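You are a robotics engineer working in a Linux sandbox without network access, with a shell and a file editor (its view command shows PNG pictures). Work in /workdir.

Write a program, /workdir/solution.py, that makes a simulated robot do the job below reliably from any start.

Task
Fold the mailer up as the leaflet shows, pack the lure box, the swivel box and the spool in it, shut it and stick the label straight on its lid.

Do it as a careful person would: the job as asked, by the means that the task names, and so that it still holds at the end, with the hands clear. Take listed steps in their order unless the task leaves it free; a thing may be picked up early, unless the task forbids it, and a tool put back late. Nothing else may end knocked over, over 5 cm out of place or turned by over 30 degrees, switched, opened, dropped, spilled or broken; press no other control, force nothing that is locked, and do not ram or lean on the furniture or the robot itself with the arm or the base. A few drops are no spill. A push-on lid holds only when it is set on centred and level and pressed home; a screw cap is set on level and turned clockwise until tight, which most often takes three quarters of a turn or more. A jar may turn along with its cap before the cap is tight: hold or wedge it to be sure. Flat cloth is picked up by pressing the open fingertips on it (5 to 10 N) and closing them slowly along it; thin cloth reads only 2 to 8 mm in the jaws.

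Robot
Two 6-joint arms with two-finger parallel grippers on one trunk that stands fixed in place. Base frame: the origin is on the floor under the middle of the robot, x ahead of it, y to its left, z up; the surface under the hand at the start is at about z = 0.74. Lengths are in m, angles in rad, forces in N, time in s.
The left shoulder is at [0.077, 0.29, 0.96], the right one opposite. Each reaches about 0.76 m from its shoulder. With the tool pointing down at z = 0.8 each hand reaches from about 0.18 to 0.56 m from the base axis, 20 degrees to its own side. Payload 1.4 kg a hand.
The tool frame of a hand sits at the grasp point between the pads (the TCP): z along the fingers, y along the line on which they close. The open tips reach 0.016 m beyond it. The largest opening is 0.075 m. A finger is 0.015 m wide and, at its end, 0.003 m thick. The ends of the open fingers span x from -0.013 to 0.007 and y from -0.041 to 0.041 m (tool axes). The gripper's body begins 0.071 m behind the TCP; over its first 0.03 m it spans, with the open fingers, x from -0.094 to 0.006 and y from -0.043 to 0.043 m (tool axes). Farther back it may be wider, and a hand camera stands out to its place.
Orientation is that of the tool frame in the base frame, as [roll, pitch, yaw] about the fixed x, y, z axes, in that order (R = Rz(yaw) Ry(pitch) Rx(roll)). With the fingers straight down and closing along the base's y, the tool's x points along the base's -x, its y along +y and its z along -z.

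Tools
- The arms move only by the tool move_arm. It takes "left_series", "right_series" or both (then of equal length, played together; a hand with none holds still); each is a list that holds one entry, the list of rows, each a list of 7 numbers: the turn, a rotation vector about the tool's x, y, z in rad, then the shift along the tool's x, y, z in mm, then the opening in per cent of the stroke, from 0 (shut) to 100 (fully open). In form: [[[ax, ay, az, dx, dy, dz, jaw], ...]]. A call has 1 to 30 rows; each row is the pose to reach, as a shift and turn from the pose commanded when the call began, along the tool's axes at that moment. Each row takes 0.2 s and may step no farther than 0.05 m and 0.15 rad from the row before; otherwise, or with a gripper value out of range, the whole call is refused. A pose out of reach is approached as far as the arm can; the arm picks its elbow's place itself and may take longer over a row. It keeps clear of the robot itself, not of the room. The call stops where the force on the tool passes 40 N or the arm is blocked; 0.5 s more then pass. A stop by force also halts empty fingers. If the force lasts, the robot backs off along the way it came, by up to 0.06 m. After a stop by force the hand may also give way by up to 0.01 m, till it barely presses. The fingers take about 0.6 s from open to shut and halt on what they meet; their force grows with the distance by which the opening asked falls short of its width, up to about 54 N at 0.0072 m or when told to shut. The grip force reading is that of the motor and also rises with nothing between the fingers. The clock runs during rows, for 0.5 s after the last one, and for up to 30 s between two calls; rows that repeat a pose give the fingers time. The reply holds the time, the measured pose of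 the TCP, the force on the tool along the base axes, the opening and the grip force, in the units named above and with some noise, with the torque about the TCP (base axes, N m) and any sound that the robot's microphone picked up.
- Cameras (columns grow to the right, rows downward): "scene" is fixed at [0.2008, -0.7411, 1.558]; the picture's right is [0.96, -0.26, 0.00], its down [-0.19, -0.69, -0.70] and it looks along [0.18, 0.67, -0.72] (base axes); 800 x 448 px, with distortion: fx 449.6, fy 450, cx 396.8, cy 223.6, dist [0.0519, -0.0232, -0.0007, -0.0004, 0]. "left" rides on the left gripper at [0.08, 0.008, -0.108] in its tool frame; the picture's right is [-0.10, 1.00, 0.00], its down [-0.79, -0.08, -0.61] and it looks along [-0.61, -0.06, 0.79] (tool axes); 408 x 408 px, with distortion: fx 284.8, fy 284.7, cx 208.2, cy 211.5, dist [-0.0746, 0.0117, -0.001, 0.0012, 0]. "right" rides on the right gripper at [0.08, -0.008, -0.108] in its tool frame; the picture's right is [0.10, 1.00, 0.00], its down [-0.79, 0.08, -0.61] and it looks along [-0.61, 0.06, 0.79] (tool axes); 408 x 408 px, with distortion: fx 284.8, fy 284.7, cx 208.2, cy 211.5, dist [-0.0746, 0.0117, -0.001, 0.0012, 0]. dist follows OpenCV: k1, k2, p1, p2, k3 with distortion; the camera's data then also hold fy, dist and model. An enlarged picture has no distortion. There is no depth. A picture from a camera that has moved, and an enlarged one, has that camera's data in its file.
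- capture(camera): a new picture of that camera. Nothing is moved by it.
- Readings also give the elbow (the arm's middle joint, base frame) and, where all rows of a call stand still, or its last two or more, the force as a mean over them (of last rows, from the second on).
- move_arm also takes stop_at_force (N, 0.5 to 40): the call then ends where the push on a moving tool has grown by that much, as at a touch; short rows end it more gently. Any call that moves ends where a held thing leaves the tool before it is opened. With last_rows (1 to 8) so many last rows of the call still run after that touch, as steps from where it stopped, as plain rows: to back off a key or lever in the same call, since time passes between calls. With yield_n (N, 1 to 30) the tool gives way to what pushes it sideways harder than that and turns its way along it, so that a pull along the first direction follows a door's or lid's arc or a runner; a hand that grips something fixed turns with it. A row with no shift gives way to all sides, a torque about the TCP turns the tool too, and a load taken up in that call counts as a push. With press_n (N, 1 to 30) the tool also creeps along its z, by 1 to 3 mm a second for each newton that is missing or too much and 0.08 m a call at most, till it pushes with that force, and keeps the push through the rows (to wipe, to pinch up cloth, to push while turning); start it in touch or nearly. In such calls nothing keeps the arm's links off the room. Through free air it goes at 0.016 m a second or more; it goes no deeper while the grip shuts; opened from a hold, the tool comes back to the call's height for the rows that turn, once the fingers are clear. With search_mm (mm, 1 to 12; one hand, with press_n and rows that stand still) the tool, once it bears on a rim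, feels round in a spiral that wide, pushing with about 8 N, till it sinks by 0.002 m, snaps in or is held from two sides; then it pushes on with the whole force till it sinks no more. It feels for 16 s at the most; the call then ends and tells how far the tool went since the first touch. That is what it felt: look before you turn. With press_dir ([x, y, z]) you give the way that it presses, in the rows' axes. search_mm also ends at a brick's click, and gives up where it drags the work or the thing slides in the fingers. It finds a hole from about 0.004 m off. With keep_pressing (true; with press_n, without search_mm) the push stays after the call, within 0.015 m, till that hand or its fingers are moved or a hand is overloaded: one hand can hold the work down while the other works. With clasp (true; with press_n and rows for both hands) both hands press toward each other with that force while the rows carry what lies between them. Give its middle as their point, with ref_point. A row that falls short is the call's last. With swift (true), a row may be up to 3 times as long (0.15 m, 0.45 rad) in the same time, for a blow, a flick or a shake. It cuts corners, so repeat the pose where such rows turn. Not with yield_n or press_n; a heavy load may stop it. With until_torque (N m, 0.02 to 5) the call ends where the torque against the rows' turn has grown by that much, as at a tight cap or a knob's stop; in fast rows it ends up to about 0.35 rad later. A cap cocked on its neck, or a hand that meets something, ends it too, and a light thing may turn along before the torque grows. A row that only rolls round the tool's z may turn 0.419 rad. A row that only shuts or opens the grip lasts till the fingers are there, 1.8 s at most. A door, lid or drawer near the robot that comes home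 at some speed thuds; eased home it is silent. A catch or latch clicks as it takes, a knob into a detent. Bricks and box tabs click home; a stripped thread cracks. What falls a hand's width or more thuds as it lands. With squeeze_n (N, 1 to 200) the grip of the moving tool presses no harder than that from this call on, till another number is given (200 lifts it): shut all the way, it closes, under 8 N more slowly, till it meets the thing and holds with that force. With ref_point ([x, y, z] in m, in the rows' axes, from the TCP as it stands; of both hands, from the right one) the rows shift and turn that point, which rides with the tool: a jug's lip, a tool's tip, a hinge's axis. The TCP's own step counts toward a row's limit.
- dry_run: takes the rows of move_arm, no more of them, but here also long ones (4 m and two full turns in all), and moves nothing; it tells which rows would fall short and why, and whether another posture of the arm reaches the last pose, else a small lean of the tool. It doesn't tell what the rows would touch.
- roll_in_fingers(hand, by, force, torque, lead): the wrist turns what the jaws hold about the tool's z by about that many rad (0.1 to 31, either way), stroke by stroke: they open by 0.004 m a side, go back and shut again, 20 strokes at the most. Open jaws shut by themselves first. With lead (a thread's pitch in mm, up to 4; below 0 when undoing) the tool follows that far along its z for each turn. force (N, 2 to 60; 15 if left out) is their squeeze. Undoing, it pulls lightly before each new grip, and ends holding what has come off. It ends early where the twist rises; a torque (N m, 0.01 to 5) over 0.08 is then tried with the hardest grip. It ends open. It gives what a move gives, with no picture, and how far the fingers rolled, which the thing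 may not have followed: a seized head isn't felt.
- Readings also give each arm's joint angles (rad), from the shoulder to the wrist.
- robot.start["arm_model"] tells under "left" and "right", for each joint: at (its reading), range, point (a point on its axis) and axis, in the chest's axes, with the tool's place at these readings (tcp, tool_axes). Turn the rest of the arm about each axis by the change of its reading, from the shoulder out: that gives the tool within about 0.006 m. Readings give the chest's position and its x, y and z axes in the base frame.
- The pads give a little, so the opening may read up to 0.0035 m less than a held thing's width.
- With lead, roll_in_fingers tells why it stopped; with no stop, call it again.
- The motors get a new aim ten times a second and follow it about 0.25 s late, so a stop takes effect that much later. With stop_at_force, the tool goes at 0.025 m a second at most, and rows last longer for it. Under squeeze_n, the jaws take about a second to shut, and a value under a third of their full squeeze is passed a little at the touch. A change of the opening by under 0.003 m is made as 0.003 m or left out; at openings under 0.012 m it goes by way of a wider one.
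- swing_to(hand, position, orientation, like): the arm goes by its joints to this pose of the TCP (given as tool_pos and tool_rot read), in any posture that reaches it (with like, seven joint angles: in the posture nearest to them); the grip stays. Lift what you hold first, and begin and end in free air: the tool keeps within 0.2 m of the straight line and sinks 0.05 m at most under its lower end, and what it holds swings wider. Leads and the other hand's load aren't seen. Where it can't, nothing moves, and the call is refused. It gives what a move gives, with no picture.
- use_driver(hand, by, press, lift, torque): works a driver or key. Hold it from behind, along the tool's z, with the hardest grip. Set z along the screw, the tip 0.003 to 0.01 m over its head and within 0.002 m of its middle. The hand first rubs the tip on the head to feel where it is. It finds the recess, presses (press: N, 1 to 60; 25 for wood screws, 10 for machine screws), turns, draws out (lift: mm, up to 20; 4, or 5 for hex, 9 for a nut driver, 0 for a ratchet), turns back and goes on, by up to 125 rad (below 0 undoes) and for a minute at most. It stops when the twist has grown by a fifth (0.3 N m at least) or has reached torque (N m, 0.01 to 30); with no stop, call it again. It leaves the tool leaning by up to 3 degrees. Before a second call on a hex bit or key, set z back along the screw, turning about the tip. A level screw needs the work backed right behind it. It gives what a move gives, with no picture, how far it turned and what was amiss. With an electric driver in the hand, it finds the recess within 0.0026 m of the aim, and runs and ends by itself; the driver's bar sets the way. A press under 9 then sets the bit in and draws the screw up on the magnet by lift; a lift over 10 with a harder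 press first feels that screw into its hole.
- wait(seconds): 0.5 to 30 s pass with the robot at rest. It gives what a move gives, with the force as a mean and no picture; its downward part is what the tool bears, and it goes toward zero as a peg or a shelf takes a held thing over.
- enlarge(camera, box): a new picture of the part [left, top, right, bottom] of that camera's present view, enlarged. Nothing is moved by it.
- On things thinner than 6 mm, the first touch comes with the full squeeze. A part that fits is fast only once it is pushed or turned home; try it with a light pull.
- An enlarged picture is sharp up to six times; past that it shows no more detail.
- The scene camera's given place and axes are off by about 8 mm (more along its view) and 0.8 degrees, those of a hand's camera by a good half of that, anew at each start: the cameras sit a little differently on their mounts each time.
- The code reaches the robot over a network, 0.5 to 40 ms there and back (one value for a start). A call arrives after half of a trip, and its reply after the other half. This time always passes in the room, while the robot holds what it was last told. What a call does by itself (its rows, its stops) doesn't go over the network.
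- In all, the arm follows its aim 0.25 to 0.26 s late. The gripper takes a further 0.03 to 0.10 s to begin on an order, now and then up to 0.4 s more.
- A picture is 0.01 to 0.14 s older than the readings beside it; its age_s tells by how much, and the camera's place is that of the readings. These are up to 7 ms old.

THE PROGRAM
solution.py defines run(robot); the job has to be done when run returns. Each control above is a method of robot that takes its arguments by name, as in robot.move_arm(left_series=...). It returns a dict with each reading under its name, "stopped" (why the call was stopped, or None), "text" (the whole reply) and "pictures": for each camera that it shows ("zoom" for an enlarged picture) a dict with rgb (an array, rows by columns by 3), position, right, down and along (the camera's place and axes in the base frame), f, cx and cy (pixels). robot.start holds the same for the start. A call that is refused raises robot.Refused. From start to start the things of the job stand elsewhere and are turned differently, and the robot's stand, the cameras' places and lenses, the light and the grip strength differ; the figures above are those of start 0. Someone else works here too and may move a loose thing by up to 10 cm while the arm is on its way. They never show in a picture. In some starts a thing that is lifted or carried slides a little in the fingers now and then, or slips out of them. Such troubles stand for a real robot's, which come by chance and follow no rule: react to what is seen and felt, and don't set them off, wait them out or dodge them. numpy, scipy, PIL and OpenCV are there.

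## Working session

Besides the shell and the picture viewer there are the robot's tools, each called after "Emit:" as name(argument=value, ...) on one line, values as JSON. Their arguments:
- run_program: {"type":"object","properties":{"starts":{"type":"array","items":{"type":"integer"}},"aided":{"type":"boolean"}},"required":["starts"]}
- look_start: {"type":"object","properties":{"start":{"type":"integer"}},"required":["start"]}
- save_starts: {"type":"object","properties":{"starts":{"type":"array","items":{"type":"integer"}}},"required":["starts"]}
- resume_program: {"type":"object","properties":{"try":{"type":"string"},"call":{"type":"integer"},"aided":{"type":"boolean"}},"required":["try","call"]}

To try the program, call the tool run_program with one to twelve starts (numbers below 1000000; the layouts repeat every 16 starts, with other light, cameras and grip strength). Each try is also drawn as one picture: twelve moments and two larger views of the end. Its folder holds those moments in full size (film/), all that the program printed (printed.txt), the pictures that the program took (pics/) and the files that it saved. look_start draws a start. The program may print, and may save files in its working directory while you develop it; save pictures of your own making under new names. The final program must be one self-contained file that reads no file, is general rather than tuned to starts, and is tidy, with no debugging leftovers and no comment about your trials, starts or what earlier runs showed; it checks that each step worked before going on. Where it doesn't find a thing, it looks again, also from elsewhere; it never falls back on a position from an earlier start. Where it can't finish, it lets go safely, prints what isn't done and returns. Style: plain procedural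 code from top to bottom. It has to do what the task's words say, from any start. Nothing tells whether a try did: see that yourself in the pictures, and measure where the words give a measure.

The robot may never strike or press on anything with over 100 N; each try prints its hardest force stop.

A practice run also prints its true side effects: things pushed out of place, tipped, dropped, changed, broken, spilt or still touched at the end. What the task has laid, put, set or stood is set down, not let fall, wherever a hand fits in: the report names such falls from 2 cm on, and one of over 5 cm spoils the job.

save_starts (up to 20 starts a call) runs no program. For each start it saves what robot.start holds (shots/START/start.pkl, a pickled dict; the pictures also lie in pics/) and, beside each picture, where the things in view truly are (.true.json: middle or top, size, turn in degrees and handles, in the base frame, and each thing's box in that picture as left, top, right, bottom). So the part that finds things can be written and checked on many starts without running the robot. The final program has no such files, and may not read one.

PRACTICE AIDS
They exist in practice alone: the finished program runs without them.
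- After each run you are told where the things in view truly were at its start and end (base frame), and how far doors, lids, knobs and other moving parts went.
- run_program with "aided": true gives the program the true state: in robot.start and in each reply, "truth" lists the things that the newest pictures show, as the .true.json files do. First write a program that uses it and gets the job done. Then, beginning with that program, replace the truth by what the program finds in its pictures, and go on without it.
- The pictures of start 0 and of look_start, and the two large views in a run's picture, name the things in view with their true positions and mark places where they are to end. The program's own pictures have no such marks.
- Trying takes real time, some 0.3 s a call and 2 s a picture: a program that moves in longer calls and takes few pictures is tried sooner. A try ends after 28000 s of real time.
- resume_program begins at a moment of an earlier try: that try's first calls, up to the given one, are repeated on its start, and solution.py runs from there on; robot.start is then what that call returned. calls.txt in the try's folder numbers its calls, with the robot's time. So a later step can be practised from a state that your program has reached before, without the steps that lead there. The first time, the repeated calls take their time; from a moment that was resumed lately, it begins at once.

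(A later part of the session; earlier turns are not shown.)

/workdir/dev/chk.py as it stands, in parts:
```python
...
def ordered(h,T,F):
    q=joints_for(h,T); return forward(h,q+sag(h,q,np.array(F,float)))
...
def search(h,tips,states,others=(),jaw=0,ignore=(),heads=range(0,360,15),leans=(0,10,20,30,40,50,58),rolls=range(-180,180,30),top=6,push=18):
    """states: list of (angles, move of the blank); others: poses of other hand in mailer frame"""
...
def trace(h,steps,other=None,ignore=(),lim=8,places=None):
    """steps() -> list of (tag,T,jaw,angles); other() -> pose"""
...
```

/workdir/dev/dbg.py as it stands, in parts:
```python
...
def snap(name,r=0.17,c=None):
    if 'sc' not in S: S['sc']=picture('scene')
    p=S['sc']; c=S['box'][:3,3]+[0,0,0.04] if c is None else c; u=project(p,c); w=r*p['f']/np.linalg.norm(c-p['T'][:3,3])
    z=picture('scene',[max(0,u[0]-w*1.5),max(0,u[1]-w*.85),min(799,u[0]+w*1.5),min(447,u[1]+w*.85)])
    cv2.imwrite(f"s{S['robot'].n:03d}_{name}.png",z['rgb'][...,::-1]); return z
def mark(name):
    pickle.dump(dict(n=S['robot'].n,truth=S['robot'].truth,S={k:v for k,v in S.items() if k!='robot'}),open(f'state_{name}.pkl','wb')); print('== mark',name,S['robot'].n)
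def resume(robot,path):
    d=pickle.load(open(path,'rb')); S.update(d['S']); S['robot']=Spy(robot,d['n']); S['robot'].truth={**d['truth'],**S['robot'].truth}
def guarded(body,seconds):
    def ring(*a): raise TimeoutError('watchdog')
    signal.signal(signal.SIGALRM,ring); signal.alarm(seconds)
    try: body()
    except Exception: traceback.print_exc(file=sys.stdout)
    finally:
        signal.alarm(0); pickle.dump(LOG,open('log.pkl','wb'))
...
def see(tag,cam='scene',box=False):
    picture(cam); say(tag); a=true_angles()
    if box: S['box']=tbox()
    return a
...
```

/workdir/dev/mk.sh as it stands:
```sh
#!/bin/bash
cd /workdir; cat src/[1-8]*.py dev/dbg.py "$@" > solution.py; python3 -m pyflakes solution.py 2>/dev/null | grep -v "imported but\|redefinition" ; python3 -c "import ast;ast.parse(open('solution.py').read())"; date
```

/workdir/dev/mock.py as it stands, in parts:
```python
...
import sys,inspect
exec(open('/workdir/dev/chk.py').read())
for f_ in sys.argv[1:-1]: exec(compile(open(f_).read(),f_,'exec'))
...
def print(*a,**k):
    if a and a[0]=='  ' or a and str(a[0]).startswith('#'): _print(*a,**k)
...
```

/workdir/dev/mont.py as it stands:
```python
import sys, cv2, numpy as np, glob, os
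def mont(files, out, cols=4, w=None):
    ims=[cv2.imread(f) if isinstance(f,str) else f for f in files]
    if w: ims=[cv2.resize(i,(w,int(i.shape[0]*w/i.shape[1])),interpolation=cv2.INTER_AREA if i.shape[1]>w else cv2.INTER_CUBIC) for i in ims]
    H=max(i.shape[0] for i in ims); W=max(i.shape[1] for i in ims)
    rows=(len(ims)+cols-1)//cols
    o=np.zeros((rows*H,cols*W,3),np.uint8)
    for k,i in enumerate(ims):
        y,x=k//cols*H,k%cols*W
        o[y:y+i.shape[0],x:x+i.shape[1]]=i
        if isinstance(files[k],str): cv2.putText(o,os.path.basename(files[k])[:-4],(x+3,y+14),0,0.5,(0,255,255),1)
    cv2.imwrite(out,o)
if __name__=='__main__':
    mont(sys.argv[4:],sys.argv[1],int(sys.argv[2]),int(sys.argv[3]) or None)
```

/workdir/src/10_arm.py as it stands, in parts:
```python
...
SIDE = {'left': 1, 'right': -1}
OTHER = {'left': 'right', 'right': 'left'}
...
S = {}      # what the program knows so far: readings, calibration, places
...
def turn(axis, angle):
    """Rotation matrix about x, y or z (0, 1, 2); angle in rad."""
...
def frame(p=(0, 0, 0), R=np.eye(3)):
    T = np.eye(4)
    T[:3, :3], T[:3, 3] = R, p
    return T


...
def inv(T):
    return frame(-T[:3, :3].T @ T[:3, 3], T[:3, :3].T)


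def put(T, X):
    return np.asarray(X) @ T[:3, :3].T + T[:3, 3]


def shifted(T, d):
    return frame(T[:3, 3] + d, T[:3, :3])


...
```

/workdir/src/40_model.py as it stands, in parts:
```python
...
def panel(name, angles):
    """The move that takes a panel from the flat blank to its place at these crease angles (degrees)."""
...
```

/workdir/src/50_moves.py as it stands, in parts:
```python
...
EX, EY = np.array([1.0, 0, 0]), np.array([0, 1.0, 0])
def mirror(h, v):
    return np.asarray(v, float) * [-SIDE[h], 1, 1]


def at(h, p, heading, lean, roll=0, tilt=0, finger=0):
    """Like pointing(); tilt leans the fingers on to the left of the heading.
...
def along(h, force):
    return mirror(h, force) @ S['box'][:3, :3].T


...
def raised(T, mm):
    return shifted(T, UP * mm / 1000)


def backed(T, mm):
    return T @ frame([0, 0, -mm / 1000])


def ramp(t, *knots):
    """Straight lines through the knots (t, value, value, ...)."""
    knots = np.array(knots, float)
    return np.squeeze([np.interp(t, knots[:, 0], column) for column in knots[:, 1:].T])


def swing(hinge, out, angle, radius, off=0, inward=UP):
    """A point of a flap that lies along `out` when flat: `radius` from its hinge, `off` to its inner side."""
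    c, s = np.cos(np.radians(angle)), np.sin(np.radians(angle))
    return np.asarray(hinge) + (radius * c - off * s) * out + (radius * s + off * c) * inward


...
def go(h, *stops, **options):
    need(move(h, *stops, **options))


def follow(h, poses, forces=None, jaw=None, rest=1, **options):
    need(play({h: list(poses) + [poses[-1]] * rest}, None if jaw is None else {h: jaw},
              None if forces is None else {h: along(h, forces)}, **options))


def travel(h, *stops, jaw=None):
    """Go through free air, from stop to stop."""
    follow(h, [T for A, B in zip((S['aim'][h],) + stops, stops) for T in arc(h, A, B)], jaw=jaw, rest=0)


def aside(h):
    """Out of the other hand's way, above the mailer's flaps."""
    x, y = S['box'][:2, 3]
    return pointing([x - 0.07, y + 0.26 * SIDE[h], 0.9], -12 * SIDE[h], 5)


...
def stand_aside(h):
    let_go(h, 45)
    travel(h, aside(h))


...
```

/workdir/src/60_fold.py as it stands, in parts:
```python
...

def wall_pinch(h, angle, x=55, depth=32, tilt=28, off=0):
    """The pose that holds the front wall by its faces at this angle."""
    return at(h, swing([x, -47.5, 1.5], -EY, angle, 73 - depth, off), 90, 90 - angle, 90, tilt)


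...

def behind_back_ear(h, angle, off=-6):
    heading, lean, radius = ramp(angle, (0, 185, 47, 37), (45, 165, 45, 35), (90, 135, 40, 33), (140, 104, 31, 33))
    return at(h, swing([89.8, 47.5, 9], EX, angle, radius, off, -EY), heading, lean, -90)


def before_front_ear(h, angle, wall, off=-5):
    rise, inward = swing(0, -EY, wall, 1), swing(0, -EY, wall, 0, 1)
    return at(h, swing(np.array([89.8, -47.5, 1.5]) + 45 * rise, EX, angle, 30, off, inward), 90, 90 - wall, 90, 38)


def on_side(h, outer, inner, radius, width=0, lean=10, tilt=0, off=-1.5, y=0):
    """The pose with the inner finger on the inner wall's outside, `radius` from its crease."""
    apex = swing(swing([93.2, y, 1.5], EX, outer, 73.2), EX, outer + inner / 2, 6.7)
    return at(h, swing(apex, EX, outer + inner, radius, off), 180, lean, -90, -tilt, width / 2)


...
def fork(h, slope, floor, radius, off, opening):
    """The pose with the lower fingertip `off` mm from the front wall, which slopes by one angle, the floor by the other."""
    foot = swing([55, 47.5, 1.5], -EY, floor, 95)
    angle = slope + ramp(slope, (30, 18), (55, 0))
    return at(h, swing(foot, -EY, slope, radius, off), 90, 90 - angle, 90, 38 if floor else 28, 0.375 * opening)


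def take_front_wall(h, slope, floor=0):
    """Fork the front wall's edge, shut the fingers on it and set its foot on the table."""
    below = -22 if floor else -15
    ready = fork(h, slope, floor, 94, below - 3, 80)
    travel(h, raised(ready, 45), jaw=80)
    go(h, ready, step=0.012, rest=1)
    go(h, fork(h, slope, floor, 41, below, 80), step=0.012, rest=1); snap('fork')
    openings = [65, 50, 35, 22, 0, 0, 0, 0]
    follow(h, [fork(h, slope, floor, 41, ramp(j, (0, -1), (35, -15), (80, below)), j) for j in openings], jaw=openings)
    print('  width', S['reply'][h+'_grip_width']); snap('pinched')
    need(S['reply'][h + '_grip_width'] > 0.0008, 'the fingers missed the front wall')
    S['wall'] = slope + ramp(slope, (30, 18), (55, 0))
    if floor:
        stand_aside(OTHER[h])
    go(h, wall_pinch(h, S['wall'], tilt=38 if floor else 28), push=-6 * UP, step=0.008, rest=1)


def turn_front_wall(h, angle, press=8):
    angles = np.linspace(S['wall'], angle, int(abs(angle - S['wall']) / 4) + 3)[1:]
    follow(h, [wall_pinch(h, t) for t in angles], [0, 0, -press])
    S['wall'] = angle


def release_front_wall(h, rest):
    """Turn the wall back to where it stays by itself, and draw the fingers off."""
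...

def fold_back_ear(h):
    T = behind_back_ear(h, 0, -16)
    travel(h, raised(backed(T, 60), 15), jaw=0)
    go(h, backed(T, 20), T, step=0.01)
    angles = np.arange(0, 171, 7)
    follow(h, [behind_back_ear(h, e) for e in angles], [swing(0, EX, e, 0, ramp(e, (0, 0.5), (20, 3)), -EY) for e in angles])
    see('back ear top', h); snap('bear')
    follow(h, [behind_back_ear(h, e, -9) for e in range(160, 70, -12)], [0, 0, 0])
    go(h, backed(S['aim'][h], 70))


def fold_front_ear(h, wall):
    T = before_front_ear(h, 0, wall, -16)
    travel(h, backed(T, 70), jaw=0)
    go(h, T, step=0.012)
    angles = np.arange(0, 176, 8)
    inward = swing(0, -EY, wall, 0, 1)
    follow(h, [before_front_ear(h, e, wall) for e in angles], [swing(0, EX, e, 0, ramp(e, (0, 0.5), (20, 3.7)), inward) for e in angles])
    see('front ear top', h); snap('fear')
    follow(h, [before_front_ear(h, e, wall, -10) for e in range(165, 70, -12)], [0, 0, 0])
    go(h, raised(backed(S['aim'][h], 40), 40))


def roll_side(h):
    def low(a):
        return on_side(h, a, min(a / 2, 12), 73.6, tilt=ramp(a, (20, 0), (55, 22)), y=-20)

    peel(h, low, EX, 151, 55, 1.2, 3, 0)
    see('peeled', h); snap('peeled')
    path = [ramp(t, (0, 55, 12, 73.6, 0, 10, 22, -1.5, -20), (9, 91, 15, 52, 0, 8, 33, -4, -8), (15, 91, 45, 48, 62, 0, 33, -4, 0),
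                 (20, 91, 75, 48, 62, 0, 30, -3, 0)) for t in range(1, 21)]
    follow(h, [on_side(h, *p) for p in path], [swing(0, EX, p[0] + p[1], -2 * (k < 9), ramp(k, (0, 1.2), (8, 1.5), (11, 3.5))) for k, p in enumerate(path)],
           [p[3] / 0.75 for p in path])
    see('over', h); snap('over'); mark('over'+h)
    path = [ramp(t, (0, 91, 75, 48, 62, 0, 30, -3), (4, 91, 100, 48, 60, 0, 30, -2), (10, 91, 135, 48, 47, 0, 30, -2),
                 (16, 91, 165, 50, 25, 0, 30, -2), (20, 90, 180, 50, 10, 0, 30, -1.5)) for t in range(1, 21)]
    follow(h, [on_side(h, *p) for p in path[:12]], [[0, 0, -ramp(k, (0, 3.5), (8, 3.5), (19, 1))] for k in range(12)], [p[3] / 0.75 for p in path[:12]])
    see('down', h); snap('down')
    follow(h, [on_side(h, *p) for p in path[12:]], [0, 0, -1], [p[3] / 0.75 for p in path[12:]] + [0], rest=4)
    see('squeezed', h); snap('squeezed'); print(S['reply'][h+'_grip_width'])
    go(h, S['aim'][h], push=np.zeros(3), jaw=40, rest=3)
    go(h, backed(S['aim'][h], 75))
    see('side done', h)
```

Emit:
resume_program(try="036_start0", call=66, aided=true)

```text
start 0: the program ran to its end; ended at 287 s after 103 calls; force stops 0; side effects: tackle mailer front is still touched; picture: runs/037_start0/film.png
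truly, at the start (base frame, m): mailer middle [0.403, -0.021, 0.741], turned -100.0 degrees; lure box middle [0.64, 0.154, 0.748], turned 14.0 degrees; mailer inside top [0.407, -0.022, 0.743], turned -100.0 degrees; swivel box middle [0.357, 0.381, 0.748], turned -87.0 degrees; spool middle [0.608, 0.283, 0.748], turned -90.0 degrees; label middle [0.443, -0.424, 0.815], turned -69.0 degrees; mailer left front ear middle [0.34, 0.102, 0.741], turned to -0.0 degrees (shut 90.0, open 0.0); mailer right front ear middle [0.303, -0.116, 0.741], turned to -0.0 degrees (shut 90.0, open 0.0); mailer front wall middle [0.32, -0.007, 0.741], turned to -0.0 degrees (shut 90.0, open 0.0); mailer left outer wall middle [0.425, 0.107, 0.741], turned to -0.0 degrees (shut 90.0, open 0.0); mailer left wall top middle [0.432, 0.147, 0.741], turned to 0.0 degrees (shut 90.0, open 0.0); mailer left inner wall middle [0.438, 0.185, 0.741], turned to 0.0 degrees (shut 90.0, open 0.0); mailer right outer wall middle [0.381, -0.149, 0.741], turned to -0.0 degrees (shut 90.0, open 0.0); mailer right wall top middle [0.374, -0.188, 0.741], turned to 0.0 degrees (shut 90.0, open 0.0); mailer right inner wall middle [0.368, -0.227, 0.741], turned to 0.0 degrees (shut 90.0, open 0.0); mailer left back ear middle [0.503, 0.074, 0.741], turned to 0.0 degrees (shut 90.0, open 0.0)
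truly, at the end (base frame, m): mailer middle [0.446, 0.007, 0.741], turned -84.0 degrees; mailer inside top [0.45, 0.007, 0.743], turned -84.0 degrees; label middle [0.443, -0.424, 0.815], turned -69.0 degrees; mailer left front ear middle [0.386, 0.112, 0.776], turned to -0.0 degrees (shut 90.0, open 0.0); mailer front wall middle [0.399, 0.002, 0.778], turned to 90.2 degrees (shut 90.0, open 0.0); mailer left outer wall middle [0.431, 0.136, 0.742], turned to 0.4 degrees (shut 90.0, open 0.0); mailer left back ear middle [0.497, 0.124, 0.772], turned to -1.2 degrees (shut 90.0, open 0.0); mailer left wall top middle [0.427, 0.176, 0.742], turned to -0.0 degrees (shut 90.0, open 0.0); mailer back wall middle [0.51, 0.014, 0.774], turned to 61.7 degrees (shut 90.0, open 0.0); mailer left inner wall middle [0.422, 0.214, 0.742], turned to -0.0 degrees (shut 90.0, open 0.0); mailer right front ear middle [0.43, -0.085, 0.776], turned to 91.4 degrees (shut 90.0, open 0.0); mailer lid middle [0.543, 0.018, 0.849], turned to 8.6 degrees (shut 90.0, open 0.0); mailer right inner wall middle [0.469, -0.2, 0.742], turned to -0.1 degrees (shut 90.0, open 0.0); mailer right back ear middle [0.516, -0.095, 0.776], turned to 19.7 degrees (shut 90.0, open 0.0); mailer right outer wall middle [0.461, -0.122, 0.742], turned to 0.2 degrees (shut 90.0, open 0.0); mailer right wall top middle [0.465, -0.162, 0.742], turned to -0.4 degrees (shut 90.0, open 0.0)
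truly, parts that move: mailer left front ear turns from 90 (shut) to 0 (open) degrees: -0 at the start, -0 to -0 on the way, -0 at the end; mailer right front ear turns from 90 (shut) to 0 (open) degrees: -0 at the start, -3 to 168.3 on the way, 91.4 at the end; mailer front wall turns from 90 (shut) to 0 (open) degrees: -0 at the start, -0.4 to 90.2 on the way, 90.2 at the end; mailer left outer wall turns from 90 (shut) to 0 (open) degrees: -0 at the start, -0 to 2.9 on the way, 0.4 at the end; mailer left wall top turns from 90 (shut) to 0 (open) degrees: 0 at the start, -0.1 to 0 on the way, -0 at the end; mailer left inner wall turns from 90 (shut) to 0 (open) degrees: 0 at the start, 0 to 0 on the way, -0 at the end; mailer right outer wall turns from 90 (shut) to 0 (open) degrees: -0 at the start, -0.1 to 3.2 on the way, 0.2 at the end; mailer right wall top turns from 90 (shut) to 0 (open) degrees: 0 at the start, -0.4 to 1.2 on the way, -0.4 at the end
[67] V: M(446,5,764,y-90,t28) F=1 B=28 lO=1 rO=2
  width 0.0022
[79] set: M(437,7,741,y-89,t0) F=45 B=26 rO~=1
[81] bent: M(455,-7,747,y-88,t3) F=83 B=26 rfe=-3 rO~=1 rT=1
[86] let go: M(436,-1,756,y-85,t17) F=37 B~=25 rT=1
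== mark P 86
[91] floor held: M(442,3,741,y-84,t0) F=37 B=24 rbe=1 rT=1
[95] lid top: M(444,3,741,y-85,t0) F=37 B=98 Lid=7 lW=1 rbe=1 rT=1
[103] flap held: M(444,2,742,y-86,t0) F~=37 B~=47 Lid=1 lW=1 rbe=1 rT=1
== mark B1 103
[105] lid top: M(444,2,741,y-86,t0) F=37 B~=47 Lid=26 lW=1 rbe=-4 rT=1
[110] back free: M(444,2,742,y-86,t0) F=37 B=70 Lid=10 lW~=1 rbe=-1 rT=1
== mark B 111
  width 0.0021
[123] 55: M(442,2,741,y-85,t0) F=55 B=70 Lid=10 lbe=-1 lW=1 rbe~=-1 rT~=1
== mark H 123
[127] back ear top: M(442,2,741,y-85,t0) F=55 B=62 Lid=9 lbe=-1 lW~=1 rbe=19 rT=1
[131] bear done: M(442,2,741,y-85,t0) F=55 B=62 Lid~=9 lbe=-1 lW~=1 rbe=19 rT=1
[134] 82: M(440,1,741,y-84,t0) F=82 B=62 Lid=9 lbe=-1 lW=1 rbe=19 rT~=1
== mark E1 134
[138] front ear top: M(446,7,741,y-83,t0) F=81 B=63 Lid~=9 lbe=-1 lW~=1 rfe=168 rbe=19 rT=1
[143] ears: M(446,7,741,y-84,t0) F=82 B=63 Lid=9 lbe=-1 lW=1 rfe=91 rbe=19 rT~=1
== mark E2 144
[146] 90: M(446,7,741,y-83,t0) F=90 B=63 Lid=9 lbe=-1 lW=1 rfe=91 rbe=19 rT~=1
== mark E3 146
  bears [5.4 0.2 0.3] [ 0.7 -5.3 -0.4]
  top [-9.6 -3.1 -0.5]
[153] peeled: M(446,7,741,y-84,t0) F=90 B=62 Lid~=9 lbe=-1 lW~=1 rfe=91 rbe=20
[156] over: M(446,7,741,y-84,t0) F=90 B=62 Lid=9 lbe=-1 lW~=1 rfe=91 rbe=20
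== mark overright 157
[159] down: M(446,7,741,y-84,t0) F=90 B=62 Lid=9 lbe=-1 lW~=1 rfe=91 rbe=20
[162] squeezed: M(446,7,742,y-84,t0) F=90 B=62 Lid~=9 lbe=-1 lW~=1 rfe=92 rbe=20
0.0019
[166] side done: M(446,7,741,y-84,t0) F=90 B=62 Lid~=9 lbe=-1 lW~=1 rfe=91 rbe=20
[168] end: M(446,7,741,y-84,t0) F=90 B=62 Lid=9 lbe=-1 lW=1 rfe=91 rbe=20
```

```bash
cd /workdir; ls runs/037_start0/*.png runs/037_start0/film; python3 dev/mont.py v/m.png 2 700 runs/037_start0/s*_back.png runs/037_start0/s*_bear.png runs/037_start0/s*_fear.png runs/037_start0/s*_ears.png
```

```text
runs/037_start0/film.png
runs/037_start0/s072_fork.png
runs/037_start0/s074_pinched.png
runs/037_start0/s096_lid.png
runs/037_start0/s106_lid.png
runs/037_start0/s111_back.png
runs/037_start0/s115_fork.png
runs/037_start0/s117_pinched.png
runs/037_start0/s128_bear.png
runs/037_start0/s139_fear.png
runs/037_start0/s144_ears.png
runs/037_start0/s154_peeled.png
runs/037_start0/s157_over.png
runs/037_start0/s160_down.png
runs/037_start0/s163_squeezed.png
runs/037_start0/s169_end.png

runs/037_start0/film:
00_86s.png
01_104s.png
02_118s.png
03_125s.png
04_148s.png
05_174s.png
06_185s.png
07_203s.png
08_235s.png
09_254s.png
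10_261s.png
11_287s.png
```

View /workdir/v/m.png

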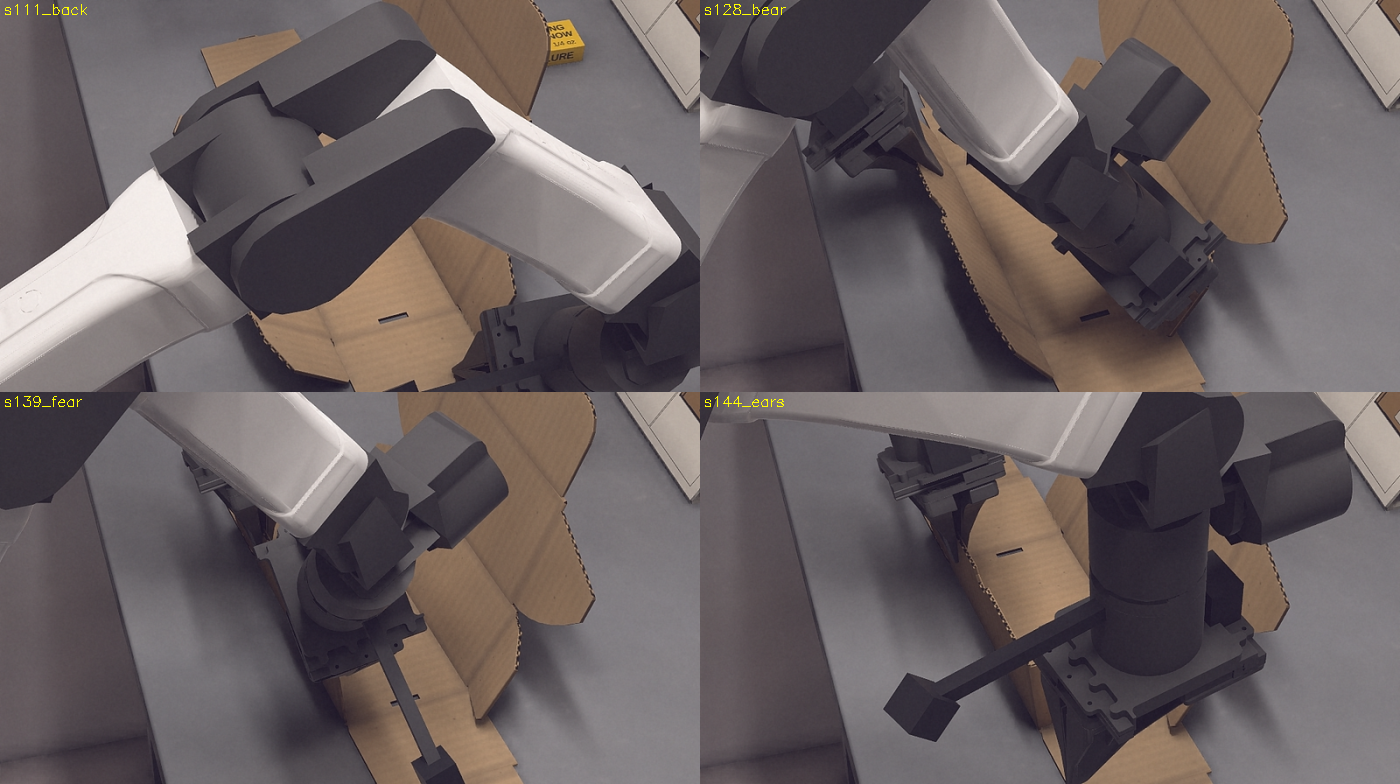

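```bash
cd /workdir; cat > dev/opt1.py <<'E'
exec(open('/workdir/dev/chk.py').read())
B=70
def tipat(e,r,hg,B=B): return put(panel(('back ear',1),{'back':B,('back ear',1):e}),np.array([89.8+r,47.5+hg,-2.5])/1000)*1000
S['box']=np.eye(4); oth=[wall_pinch('left',55)]
for e,r,hg in ((0,32,22),(40,32,22),(80,31,24),(120,31,28),(160,31,32)):
    print('e',e,tipat(e,r,hg))
    st=[({'back':b,'front':55,'lid':10,('back ear',1):e},np.eye(4)) for b in ((B+4,) if e<100 else (B-2,))]
    heads={0:range(150,211,15),40:range(135,211,15),80:range(105,196,15),120:range(75,166,15),160:range(45,136,15)}[e]
    import functools
    def g2(T,jaw,ang,lim=8,M=None,g=gaps): 
        o=G(T,jaw,ang,lim,M); k='back_ear+1'
        if k in o: o[k]='x:%.0f'%(float(o[k].split(':')[1])*4+16)
        return o
    if e==0: G=gaps; gaps=g2
    search('right',[tipat(e,r,hg).round()],st,oth,heads=heads,leans=(10,20,30,40,50,58),rolls=range(-180,180,30),top=7,push=0)
E
time python3 dev/opt1.py
```

```text
e 0 [121.8  58.8  20.8]
  score 4 gap 4 room 38 apart 99 (np.float64(122.0), np.float64(59.0), np.float64(21.0)) 150 40 -120
  score 4 gap 4 room 35 apart 99 (np.float64(122.0), np.float64(59.0), np.float64(21.0)) 165 50 30
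  score 4 gap 4 room 30 apart 99 (np.float64(122.0), np.float64(59.0), np.float64(21.0)) 195 40 -180
  score 4 gap 4 room 30 apart 99 (np.float64(122.0), np.float64(59.0), np.float64(21.0)) 180 58 -60
  score 4 gap 4 room 30 apart 99 (np.float64(122.0), np.float64(59.0), np.float64(21.0)) 180 58 -90
  score 4 gap 4 room 28 apart 99 (np.float64(122.0), np.float64(59.0), np.float64(21.0)) 150 58 60
  score 4 gap 4 room 23 apart 99 (np.float64(122.0), np.float64(59.0), np.float64(21.0)) 150 40 60
e 40 [116.9  38.6  28.2]
  score 14 gap 14 room 30 apart 99 (np.float64(117.0), np.float64(39.0), np.float64(28.0)) 180 58 -90
  score 13 gap 13 room 35 apart 99 (np.float64(117.0), np.float64(39.0), np.float64(28.0)) 165 58 -60
  score 12 gap 12 room 38 apart 99 (np.float64(117.0), np.float64(39.0), np.float64(28.0)) 180 50 -120
  score 12 gap 12 room 34 apart 99 (np.float64(117.0), np.float64(39.0), np.float64(28.0)) 165 58 -90
  score 10 gap 10 room 14 apart 99 (np.float64(117.0), np.float64(39.0), np.float64(28.0)) 180 40 -180
  score 9 gap 9 room 12 apart 99 (np.float64(117.0), np.float64(39.0), np.float64(28.0)) 180 30 -180
  score 8 gap 8 room 51 apart 99 (np.float64(117.0), np.float64(39.0), np.float64(28.0)) 165 40 -120
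e 80 [99.1 27.7 34.3]
  score 12 gap 12 room 47 apart 99 (np.float64(99.0), np.float64(28.0), np.float64(34.0)) 150 50 -90
  score 12 gap 12 room 44 apart 99 (np.float64(99.0), np.float64(28.0), np.float64(34.0)) 150 58 -90
  score 12 gap 12 room 42 apart 99 (np.float64(99.0), np.float64(28.0), np.float64(34.0)) 165 50 -120
  score 12 gap 12 room 38 apart 99 (np.float64(99.0), np.float64(28.0), np.float64(34.0)) 120 50 -30
  score 12 gap 12 room 35 apart 99 (np.float64(99.0), np.float64(28.0), np.float64(34.0)) 135 58 -60
  score 11 gap 11 room 36 apart 99 (np.float64(99.0), np.float64(28.0), np.float64(34.0)) 165 58 -90
  score 10 gap 12 room 13 apart 99 (np.float64(99.0), np.float64(28.0), np.float64(34.0)) 165 58 60
e 120 [77.8 30.  37.7]
  score 20 gap 20 room 40 apart 99 (np.float64(78.0), np.float64(30.0), np.float64(38.0)) 135 50 -90
  score 19 gap 19 room 52 apart 99 (np.float64(78.0), np.float64(30.0), np.float64(38.0)) 120 40 -30
  score 19 gap 19 room 48 apart 90 (np.float64(78.0), np.float64(30.0), np.float64(38.0)) 120 40 -60
  score 17 gap 17 room 52 apart 78 (np.float64(78.0), np.float64(30.0), np.float64(38.0)) 105 40 -30
  score 16 gap 16 room 60 apart 56 (np.float64(78.0), np.float64(30.0), np.float64(38.0)) 90 40 0
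  score 16 gap 16 room 48 apart 99 (np.float64(78.0), np.float64(30.0), np.float64(38.0)) 165 50 0
  score 16 gap 16 room 48 apart 99 (np.float64(78.0), np.float64(30.0), np.float64(38.0)) 150 50 0
e 160 [62.  44.9 36.5]
  score 10 gap 10 room 58 apart 15 (np.float64(62.0), np.float64(45.0), np.float64(36.0)) 90 40 90
  score 10 gap 10 room 57 apart 17 (np.float64(62.0), np.float64(45.0), np.float64(36.0)) 90 30 90
  score 9 gap 9 room 66 apart 75 (np.float64(62.0), np.float64(45.0), np.float64(36.0)) 135 30 30
  score 9 gap 9 room 62 apart 40 (np.float64(62.0), np.float64(45.0), np.float64(36.0)) 105 30 60
  score 9 gap 9 room 61 apart 28 (np.float64(62.0), np.float64(45.0), np.float64(36.0)) 105 40 60
  score 9 gap 9 room 59 apart 54 (np.float64(62.0), np.float64(45.0), np.float64(36.0)) 120 40 30
  score 9 gap 9 room 59 apart 23 (np.float64(62.0), np.float64(45.0), np.float64(36.0)) 90 40 60
real	0m8.965s
user	0m8.990s
sys	0m0.077s
```

```bash
cd /workdir; python3 - <<'E'
p='src/60_fold.py'; s=open(p).read()
a=s.index("def behind_back_ear"); b=s.index("def before_front_ear")
s=s[:a]+'''def behind_back_ear(h, angle, wall, off=0):
    heading, lean, height, gap = ramp(angle, (0, 182, 55, 22, -7), (40, 175, 55, 22, -6), (80, 152, 52, 24, -4), (120, 132, 49, 27, -3),
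                                      (160, 112, 44, 30, -2))
    rise, inward = swing(0, EY, wall, 1), swing(0, EY, wall, 0, 1)
    return at(h, swing(np.array([89.8, 47.5, 1.5]) + height * rise, EX, angle, 30, gap + off, inward), heading, lean, -90)


'''+s[b:]
a=s.index("def fold_back_ear"); b=s.index("def fold_front_ear")
s=s[:a]+'''def fold_back_ear(h, wall):
    T = behind_back_ear(h, 0, wall, -14)
    travel(h, raised(backed(T, 60), 15), jaw=0)
    go(h, backed(T, 20), T, step=0.01)
    angles = np.arange(0, 169, 8)
    inward = swing(0, EY, wall, 0, 1)
    follow(h, [behind_back_ear(h, e, wall) for e in angles], [swing(0, EX, e, 0, ramp(e, (0, 0.5), (20, 3.6)), inward) for e in angles])
    see('back ear top', h); snap('bear')
    follow(h, [behind_back_ear(h, e, wall, -5) for e in range(156, 70, -12)], [0, 0, 0])
    go(h, backed(S['aim'][h], 60))


'''+s[b:]
s=s.replace("def wall_pinch(h, angle, x=55, depth=32, tilt=28, off=0):","def wall_pinch(h, angle, x=55, depth=32, off=0):").replace("90, 90 - angle, 90, tilt)","90, 90 - angle, 90, PINCH_TILT)")
s=s.replace("90, 38 if floor else 28, 0.375 * opening)","90, PINCH_TILT, 0.375 * opening)").replace("wall_pinch(h, S['wall'], tilt=38 if floor else 28)","wall_pinch(h, S['wall'])")
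s=s.replace("def wall_pinch","PINCH_TILT = 33\n\n\ndef wall_pinch")
a=s.index("def roll_side")
s=s[:a]+'''def rock(h, start, end):
    """Tip the mailer, held by its front wall, so that the flap on its far side comes off the table."""
    pivot = S['box'] @ frame(mirror(h, [0.0932, 0, 0]))
    held = inv(pivot) @ wall_pinch(h, S['wall'])
    follow(h, [pivot @ frame(R=turn(1, -SIDE[h] * np.radians(a))) @ held for a in np.linspace(start, end, 6)[1:]],
           [0, 0, -1 if end else -8], rest=2)


# outer wall's angle, inner wall's angle, radius, opening (mm), lean, tilt, offset, y
ROLL = [(0, 3, 0, 54, 0, 45, 0, -4, 0), (5, 30, 10, 54, 0, 45, 8, -3, 0), (10, 60, 12, 54, 0, 30, 22, -3, -4),
        (16, 91, 15, 52, 0, 8, 33, -4, -8), (22, 91, 45, 48, 62, 0, 33, -4, 0), (27, 91, 75, 48, 62, 0, 30, -3, 0),
        (31, 91, 100, 48, 60, 0, 30, -2, 0), (37, 91, 135, 48, 47, 0, 30, -2, 0), (43, 91, 165, 50, 25, 0, 30, -2, 0),
        (47, 90, 180, 50, 10, 0, 30, -1.5, 0)]


def roll_side(h):
    rock(OTHER[h], 0, 7.5); see('rocked'); snap('rocked')
    T = on_side(h, *ramp(0, *ROLL))
    before = shifted(T, along(h, 0.045 * EX))
    travel(h, raised(before, 45), jaw=0)
    go(h, before, T, step=0.01, rest=1)
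    rock(OTHER[h], 7.5, 0); see('scooped', box=False); snap('scooped')

    def part(first, last, **options):
        path = [ramp(t, *ROLL) for t in range(first, last + 1)]
        forces = [swing(0, EX, p[0] + p[1], 0, ramp(t, (0, 1.3), (16, 1.5), (19, 3.5), (39, 3.5), (47, 1))) for t, p in zip(range(first, last + 1), path)]
        follow(h, [on_side(h, *p) for p in path], forces, [p[3] / 0.75 for p in path] + options.pop('end', []), **options)

    part(1, 16); see('up', h); snap('up')
    part(17, 27); see('over', h); snap('over'); mark('over'+h)
    part(28, 39); see('down', h); snap('down')
    part(40, 47, end=[0], rest=4); see('squeezed', h); snap('squeezed'); print(S['reply'][h+'_grip_width'])
    go(h, S['aim'][h], push=np.zeros(3), jaw=40, rest=3)
    go(h, backed(S['aim'][h], 75))
    see('side done', h)
'''
open(p,'w').write(s)
E
python3 - <<'E'
exec(open('/workdir/dev/chk.py').read())
PLACES=((0.42,0.04),(0.46,0.03),(0.44,-0.01))
trace('right',lambda:[(f'e{e}',behind_back_ear('right',e,70),0,{'front':55,'back':70+4*np.cos(np.radians(e)),'lid':10,('back ear',1):e}) for e in (0,20,40,60,80,100,120,140,168)],lambda:ordered('left',wall_pinch('left',55),[0,0,-8]),lim=14)
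def st():
    o=[]
    for t in (0,3,5,10,13,16,19,22,27,31,37,43,47):
        p=ramp(t,*ROLL); o.append((f't{t}',on_side('right',*p),p[3]/.75,{'front':90,'back':70,'lid':10,('back ear',1):90,('front ear',1):90,('outer',1):p[0],('top',1):p[1]/2,('inner',1):p[1]/2}))
    return o
trace('right',st,lambda:ordered('left',wall_pinch('left',90),[0,0,-8]),lim=12)
trace('left',lambda:[(f'V{r}',fork('left',29,29,r,-22,80),80,{}) for r in (94,41)]+[(f'p{a}',wall_pinch('left',a),0,{'front':a}) for a in (47,)],None,ignore=('front',))
trace('left',lambda:[(f'both{a}',wall_pinch('left',a),0,{'front':a}) for a in (82,)]+[(f'f{r}',fork('left',82,0,r,-22,60),60,{'front':82}) for r in (94,41)],lambda:ordered('right',wall_pinch('right',82),[0,0,-8]),ignore=('front',))
E
```

```text
e0 room(27, 3) ap99 x381 z31 q[32 36 12] back_ear+1=f+1:-2 outer+1=f-1:11
e20 room(33, 5) ap99 x365 z35 q[23 36 17] back_ear+1=f+1:0 wing+1=body:14
e40 room(34, 5) ap99 x347 z39 q[13 37 24] back_ear+1=f+1:-1 wing+1=body:13
e60 room(39, 5) ap99 x316 z43 q[-9 45 41] back_ear+1=f+1:-1 wing+1=body:14
e80 room(48, 5) ap99 x295 z47 q[-24  55  56] back_ear+1=f+1:-0
e100 room(48, 3) ap99 x286 z49 q[-31  65  67] back_ear+1=f-1:-1
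e120 room(40, 6) ap99 x286 z50 q[-34  76  78] back_ear+1=f+1:-1
e140 room(31, 6) ap90 x296 z51 q[-32  87  87] back_ear+1=f+1:0
e168 room(21, 6) ap77 x311 z49 q[-25  97  97] back=f+1:5 back_ear+1=f-1:1
t0 room(41, 4) ap99 x317 z20 q[34 45 -3] inner+1=f+1:-3
t3 room(43, 5) ap99 x305 z64 q[29 45  3] inner+1=f-1:-4
t5 room(43, 5) ap99 x297 z89 q[25 46  8] inner+1=f+1:-3
t10 room(55, 3) ap99 x264 z140 q[14 70 28] inner+1=f+1:-1
t13 room(59, 3) ap99 x253 z152 q[17 88 33] inner+1=f+1:-1
t16 room(62, 3) ap91 x244 z152 q[ 22 105  37] inner+1=f+1:-1
t19 room(63, 4) ap84 x248 z144 q[ 24 108  36] inner+1=f+1:-1
t22 room(61, 4) ap79 x252 z138 q[ 26 111  35] inner+1=f+1:-1
t27 room(59, 4) ap64 x256 z117 q[ 27 109  37] outer+1=f-1:11 top+1=f-1:11 inner+1=f+1:-1
t31 room(63, 4) ap57 x256 z94 q[ 23 109  37] front_ear+1=f-1:8 outer+1=f-1:6 top+1=f-1:6 inner+1=f+1:-1
t37 room(66, 3) ap43 x256 z66 q[ 17 109  37] back_ear+1=f-1:10 front_ear+1=f-1:7 outer+1=f-1:4 top+1=f-1:5 inner+1=f+1:-0
t43 room(63, 3) ap44 x256 z50 q[ 13 109  36] front=F-1:10 back_ear+1=f-1:5 front_ear+1=F-1:5 outer+1=f-1:2 top+1=f-1:3 inner+1=f+1:-0
t47 room(62, 3) ap48 x256 z47 q[ 12 108  35] front=F-1:9 back_ear+1=f-1:4 front_ear+1=f+1:3 outer+1=F-1:0 top+1=F+1:-0 inner+1=f+1:-0
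V94 room(9, 3) ap99 x134 z85 q[-34  93 -58] 
V41 room(15, 3) ap99 x181 z59 q[-44  86 -63] 
p47 room(12, 3) ap99 x166 z42 q[-61  88 -61] 
both82 room(46, 3) ap77 x300 z62 q[  7  64 -60] 
f94 room(49, 3) ap66 x293 z111 q[ 19  65 -60] 
f41 room(46, 3) ap77 x300 z59 q[  7  64 -60] 
```

```bash
cd /workdir; cat > dev/e23.py <<'E'
def run(robot):
    def body():
        resume(robot,'/workdir/runs/037_start0/state_B.pkl'); a=see('B',box=True); B=a['back']
        take_front_wall('left',a['front']); turn_front_wall('left',55); stand_aside('right'); see('55',box=True); mark('H')
        fold_back_ear('right',B); B=see('bear done')['back']; travel('right',aside('right')); turn_front_wall('left',82); see('82',box=True); mark('E1')
        fold_front_ear('right',82); travel('right',aside('right')); 
        turn_front_wall('left',90); see('90',box=True); mark('E3')
        roll_side('right'); travel('right',aside('right')); see('end'); snap('end'); mark('R')
        release_front_wall('left',80); see('free'); travel('left',aside('left')); see('free'); snap('free')
    guarded(body,800)
E
dev/mk.sh dev/e23.py
```

```text
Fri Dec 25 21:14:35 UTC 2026
```

Emit:
resume_program(try="037_start0", call=111, aided=true)

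```text
start 0: the program ran to its end; ended at 296 s after 68 calls; force stops 0; side effects: none; picture: runs/038_start0/film.png
truly, at the start (base frame, m): mailer middle [0.403, -0.021, 0.741], turned -100.0 degrees; lure box middle [0.64, 0.154, 0.748], turned 14.0 degrees; mailer inside top [0.407, -0.022, 0.743], turned -100.0 degrees; swivel box middle [0.357, 0.381, 0.748], turned -87.0 degrees; spool middle [0.608, 0.283, 0.748], turned -90.0 degrees; label middle [0.443, -0.424, 0.815], turned -69.0 degrees; mailer left front ear middle [0.34, 0.102, 0.741], turned to -0.0 degrees (shut 90.0, open 0.0); mailer right front ear middle [0.303, -0.116, 0.741], turned to -0.0 degrees (shut 90.0, open 0.0); mailer front wall middle [0.32, -0.007, 0.741], turned to -0.0 degrees (shut 90.0, open 0.0); mailer left outer wall middle [0.425, 0.107, 0.741], turned to -0.0 degrees (shut 90.0, open 0.0); mailer left wall top middle [0.432, 0.147, 0.741], turned to 0.0 degrees (shut 90.0, open 0.0); mailer left inner wall middle [0.438, 0.185, 0.741], turned to 0.0 degrees (shut 90.0, open 0.0); mailer right outer wall middle [0.381, -0.149, 0.741], turned to -0.0 degrees (shut 90.0, open 0.0); mailer right wall top middle [0.374, -0.188, 0.741], turned to 0.0 degrees (shut 90.0, open 0.0); mailer right inner wall middle [0.368, -0.227, 0.741], turned to 0.0 degrees (shut 90.0, open 0.0); mailer left back ear middle [0.503, 0.074, 0.741], turned to 0.0 degrees (shut 90.0, open 0.0)
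truly, at the end (base frame, m): mailer middle [0.462, 0.004, 0.741], turned -84.0 degrees; mailer inside top [0.466, 0.005, 0.743], turned -84.0 degrees; label middle [0.443, -0.424, 0.815], turned -69.0 degrees; mailer left inner wall middle [0.438, 0.212, 0.743], turned to 0.8 degrees (shut 90.0, open 0.0); mailer left wall top middle [0.443, 0.173, 0.742], turned to 1.1 degrees (shut 90.0, open 0.0); mailer right inner wall middle [0.486, -0.203, 0.742], turned to 0.0 degrees (shut 90.0, open 0.0); mailer right front ear middle [0.42, -0.094, 0.782], turned to 80.1 degrees (shut 90.0, open 0.0); mailer left front ear middle [0.381, 0.107, 0.769], turned to -0.0 degrees (shut 90.0, open 0.0); mailer right wall top middle [0.481, -0.164, 0.742], turned to 0.8 degrees (shut 90.0, open 0.0); mailer left lid wing middle [0.539, 0.122, 0.85], turned to 0.9 degrees (shut 90.0, open 0.0); mailer left outer wall middle [0.447, 0.134, 0.742], turned to 0.2 degrees (shut 90.0, open 0.0); label feeder middle [0.49, -0.406, 0.777], turned -69.0 degrees; mailer right outer wall middle [0.477, -0.125, 0.742], turned to 0.0 degrees (shut 90.0, open 0.0); mailer left back ear middle [0.512, 0.122, 0.773], turned to -1.1 degrees (shut 90.0, open 0.0); mailer right lid wing middle [0.554, -0.092, 0.853], turned to 23.6 degrees (shut 90.0, open 0.0); mailer right back ear middle [0.536, -0.099, 0.773], turned to -0.0 degrees (shut 90.0, open 0.0)
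truly, parts that move: mailer left front ear turns from 90 (shut) to 0 (open) degrees: -0 at the start, -0 to -0 on the way, -0 at the end; mailer right front ear turns from 90 (shut) to 0 (open) degrees: -0 at the start, -3 to 155.2 on the way, 80.1 at the end; mailer front wall turns from 90 (shut) to 0 (open) degrees: -0 at the start, -0 to 89.5 on the way, 51.4 at the end; mailer left outer wall turns from 90 (shut) to 0 (open) degrees: -0 at the start, -0 to 2.9 on the way, 0.2 at the end; mailer left wall top turns from 90 (shut) to 0 (open) degrees: 0 at the start, -0.1 to 3 on the way, 1.1 at the end; mailer left inner wall turns from 90 (shut) to 0 (open) degrees: 0 at the start, 0 to 0.9 on the way, 0.8 at the end; mailer right outer wall turns from 90 (shut) to 0 (open) degrees: -0 at the start, -0.1 to 3.2 on the way, 0 at the end; mailer right wall top turns from 90 (shut) to 0 (open) degrees: 0 at the start, 0 to 1.2 on the way, 0.8 at the end
[112] B: M(444,2,742,y-86,t0) F=37 B=70 Lid=10 lW~=1 rbe=-1 rT=1
  width 0.0021
[124] 55: M(442,2,741,y-85,t0) F=55 B=70 Lid=10 lbe=-1 lW=1 rbe~=-1 rT~=1
== mark H 124
[128] back ear top: M(440,2,741,y-85,t0) F=55 B=112 Lid=10 lbe=-1 lW=1 rbe=1 rT=1 rW=52
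[132] bear done: M(438,0,741,y-86,t0) F=55 B=72 Lid~=10 lbe=-1 lW~=1 rT=1 rW=24
[135] 82: M(436,0,741,y-85,t0) F=82 B=69 Lid=8 lbe=-1 lW=1 rT~=1 rW~=24
== mark E1 135
[139] front ear top: M(446,9,741,y-83,t0) F=82 B=67 Lid~=8 lbe=-1 lW~=1 rfe=155 rT=1 rW~=24
[145] 90: M(443,4,741,y-83,t0) F=89 B=67 Lid=8 lbe=-1 lW=1 rfe=80 rT~=1 rW~=24
== mark E3 145
[147] rocked: M(442,9,757,y-82,t6) F=89 B=67 Lid=8 lbe=-1 lO=3 lT=3 lW=1 rfe=80 rT=1 rW~=24
[152] scooped: M(445,7,741,y-82,t0) F=89 B=67 Lid~=8 lbe=-1 lT=1 lI~=1 lW=1 rfe~=80 rT=1 rW~=24
[155] up: M(445,7,741,y-82,t0) F=90 B=67 Lid=8 lbe=-1 lT=1 lI~=1 lW~=1 rfe=80 rT~=1 rW=24
[158] over: M(445,7,741,y-82,t0) F=90 B=67 Lid~=8 lbe=-1 lT=1 lI~=1 lW~=1 rfe=80 rT~=1 rW=24
== mark overright 159
[161] down: M(445,7,741,y-82,t0) F=90 B~=67 Lid~=8 lbe=-1 lT=1 lI~=1 lW~=1 rfe=80 rT=1 rW~=24
[164] squeezed: M(445,6,741,y-82,t0) F=89 B=67 Lid~=8 lbe=-1 lT~=1 lI~=1 lW~=1 rfe=89 rT=1 rW=24
0.0019
[168] side done: M(445,6,741,y-82,t0) F=89 B=67 Lid~=8 lbe=-1 lT=1 lI~=1 lW~=1 rfe=80 rT~=1 rW=24
[170] end: M(445,6,741,y-82,t0) F=89 B=67 Lid=8 lbe=-1 lT=1 lI=1 lW=1 rfe=80 rT~=1 rW~=24
== mark R 171
[176] free: M(462,4,741,y-84,t0) F=51 B=65 Lid=8 lbe=-1 lT=1 lI~=1 lW=1 rfe=80 rT=1 rW~=24
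[178] free: M(462,4,741,y-84,t0) F~=51 B~=65 Lid~=8 lbe=-1 lT=1 lI=1 lW=1 rfe=80 rT=1 rW=24
```

```bash
cd /workdir; python3 dev/mont.py v/m.png 2 700 runs/038_start0/s*_bear.png runs/038_start0/s*_rocked.png runs/038_start0/s*_scooped.png runs/038_start0/s*_free.png; cat runs/038_start0/calls.txt | sed -n 122,132p; ls runs/038_start0/film
```

```text
122 217.9 s move_arm
123 220.4 s move_arm
124 220.5 s capture
125 223.8 s move_arm
126 226.2 s move_arm
127 231.4 s move_arm
128 231.4 s capture
129 231.4 s enlarge
130 233.9 s move_arm
131 235.0 s move_arm
132 235.0 s capture
00_125s.png
01_142s.png
02_160s.png
03_179s.png
04_203s.png
05_220s.png
06_235s.png
07_253s.png
08_262s.png
09_284s.png
10_293s.png
11_296s.png
```

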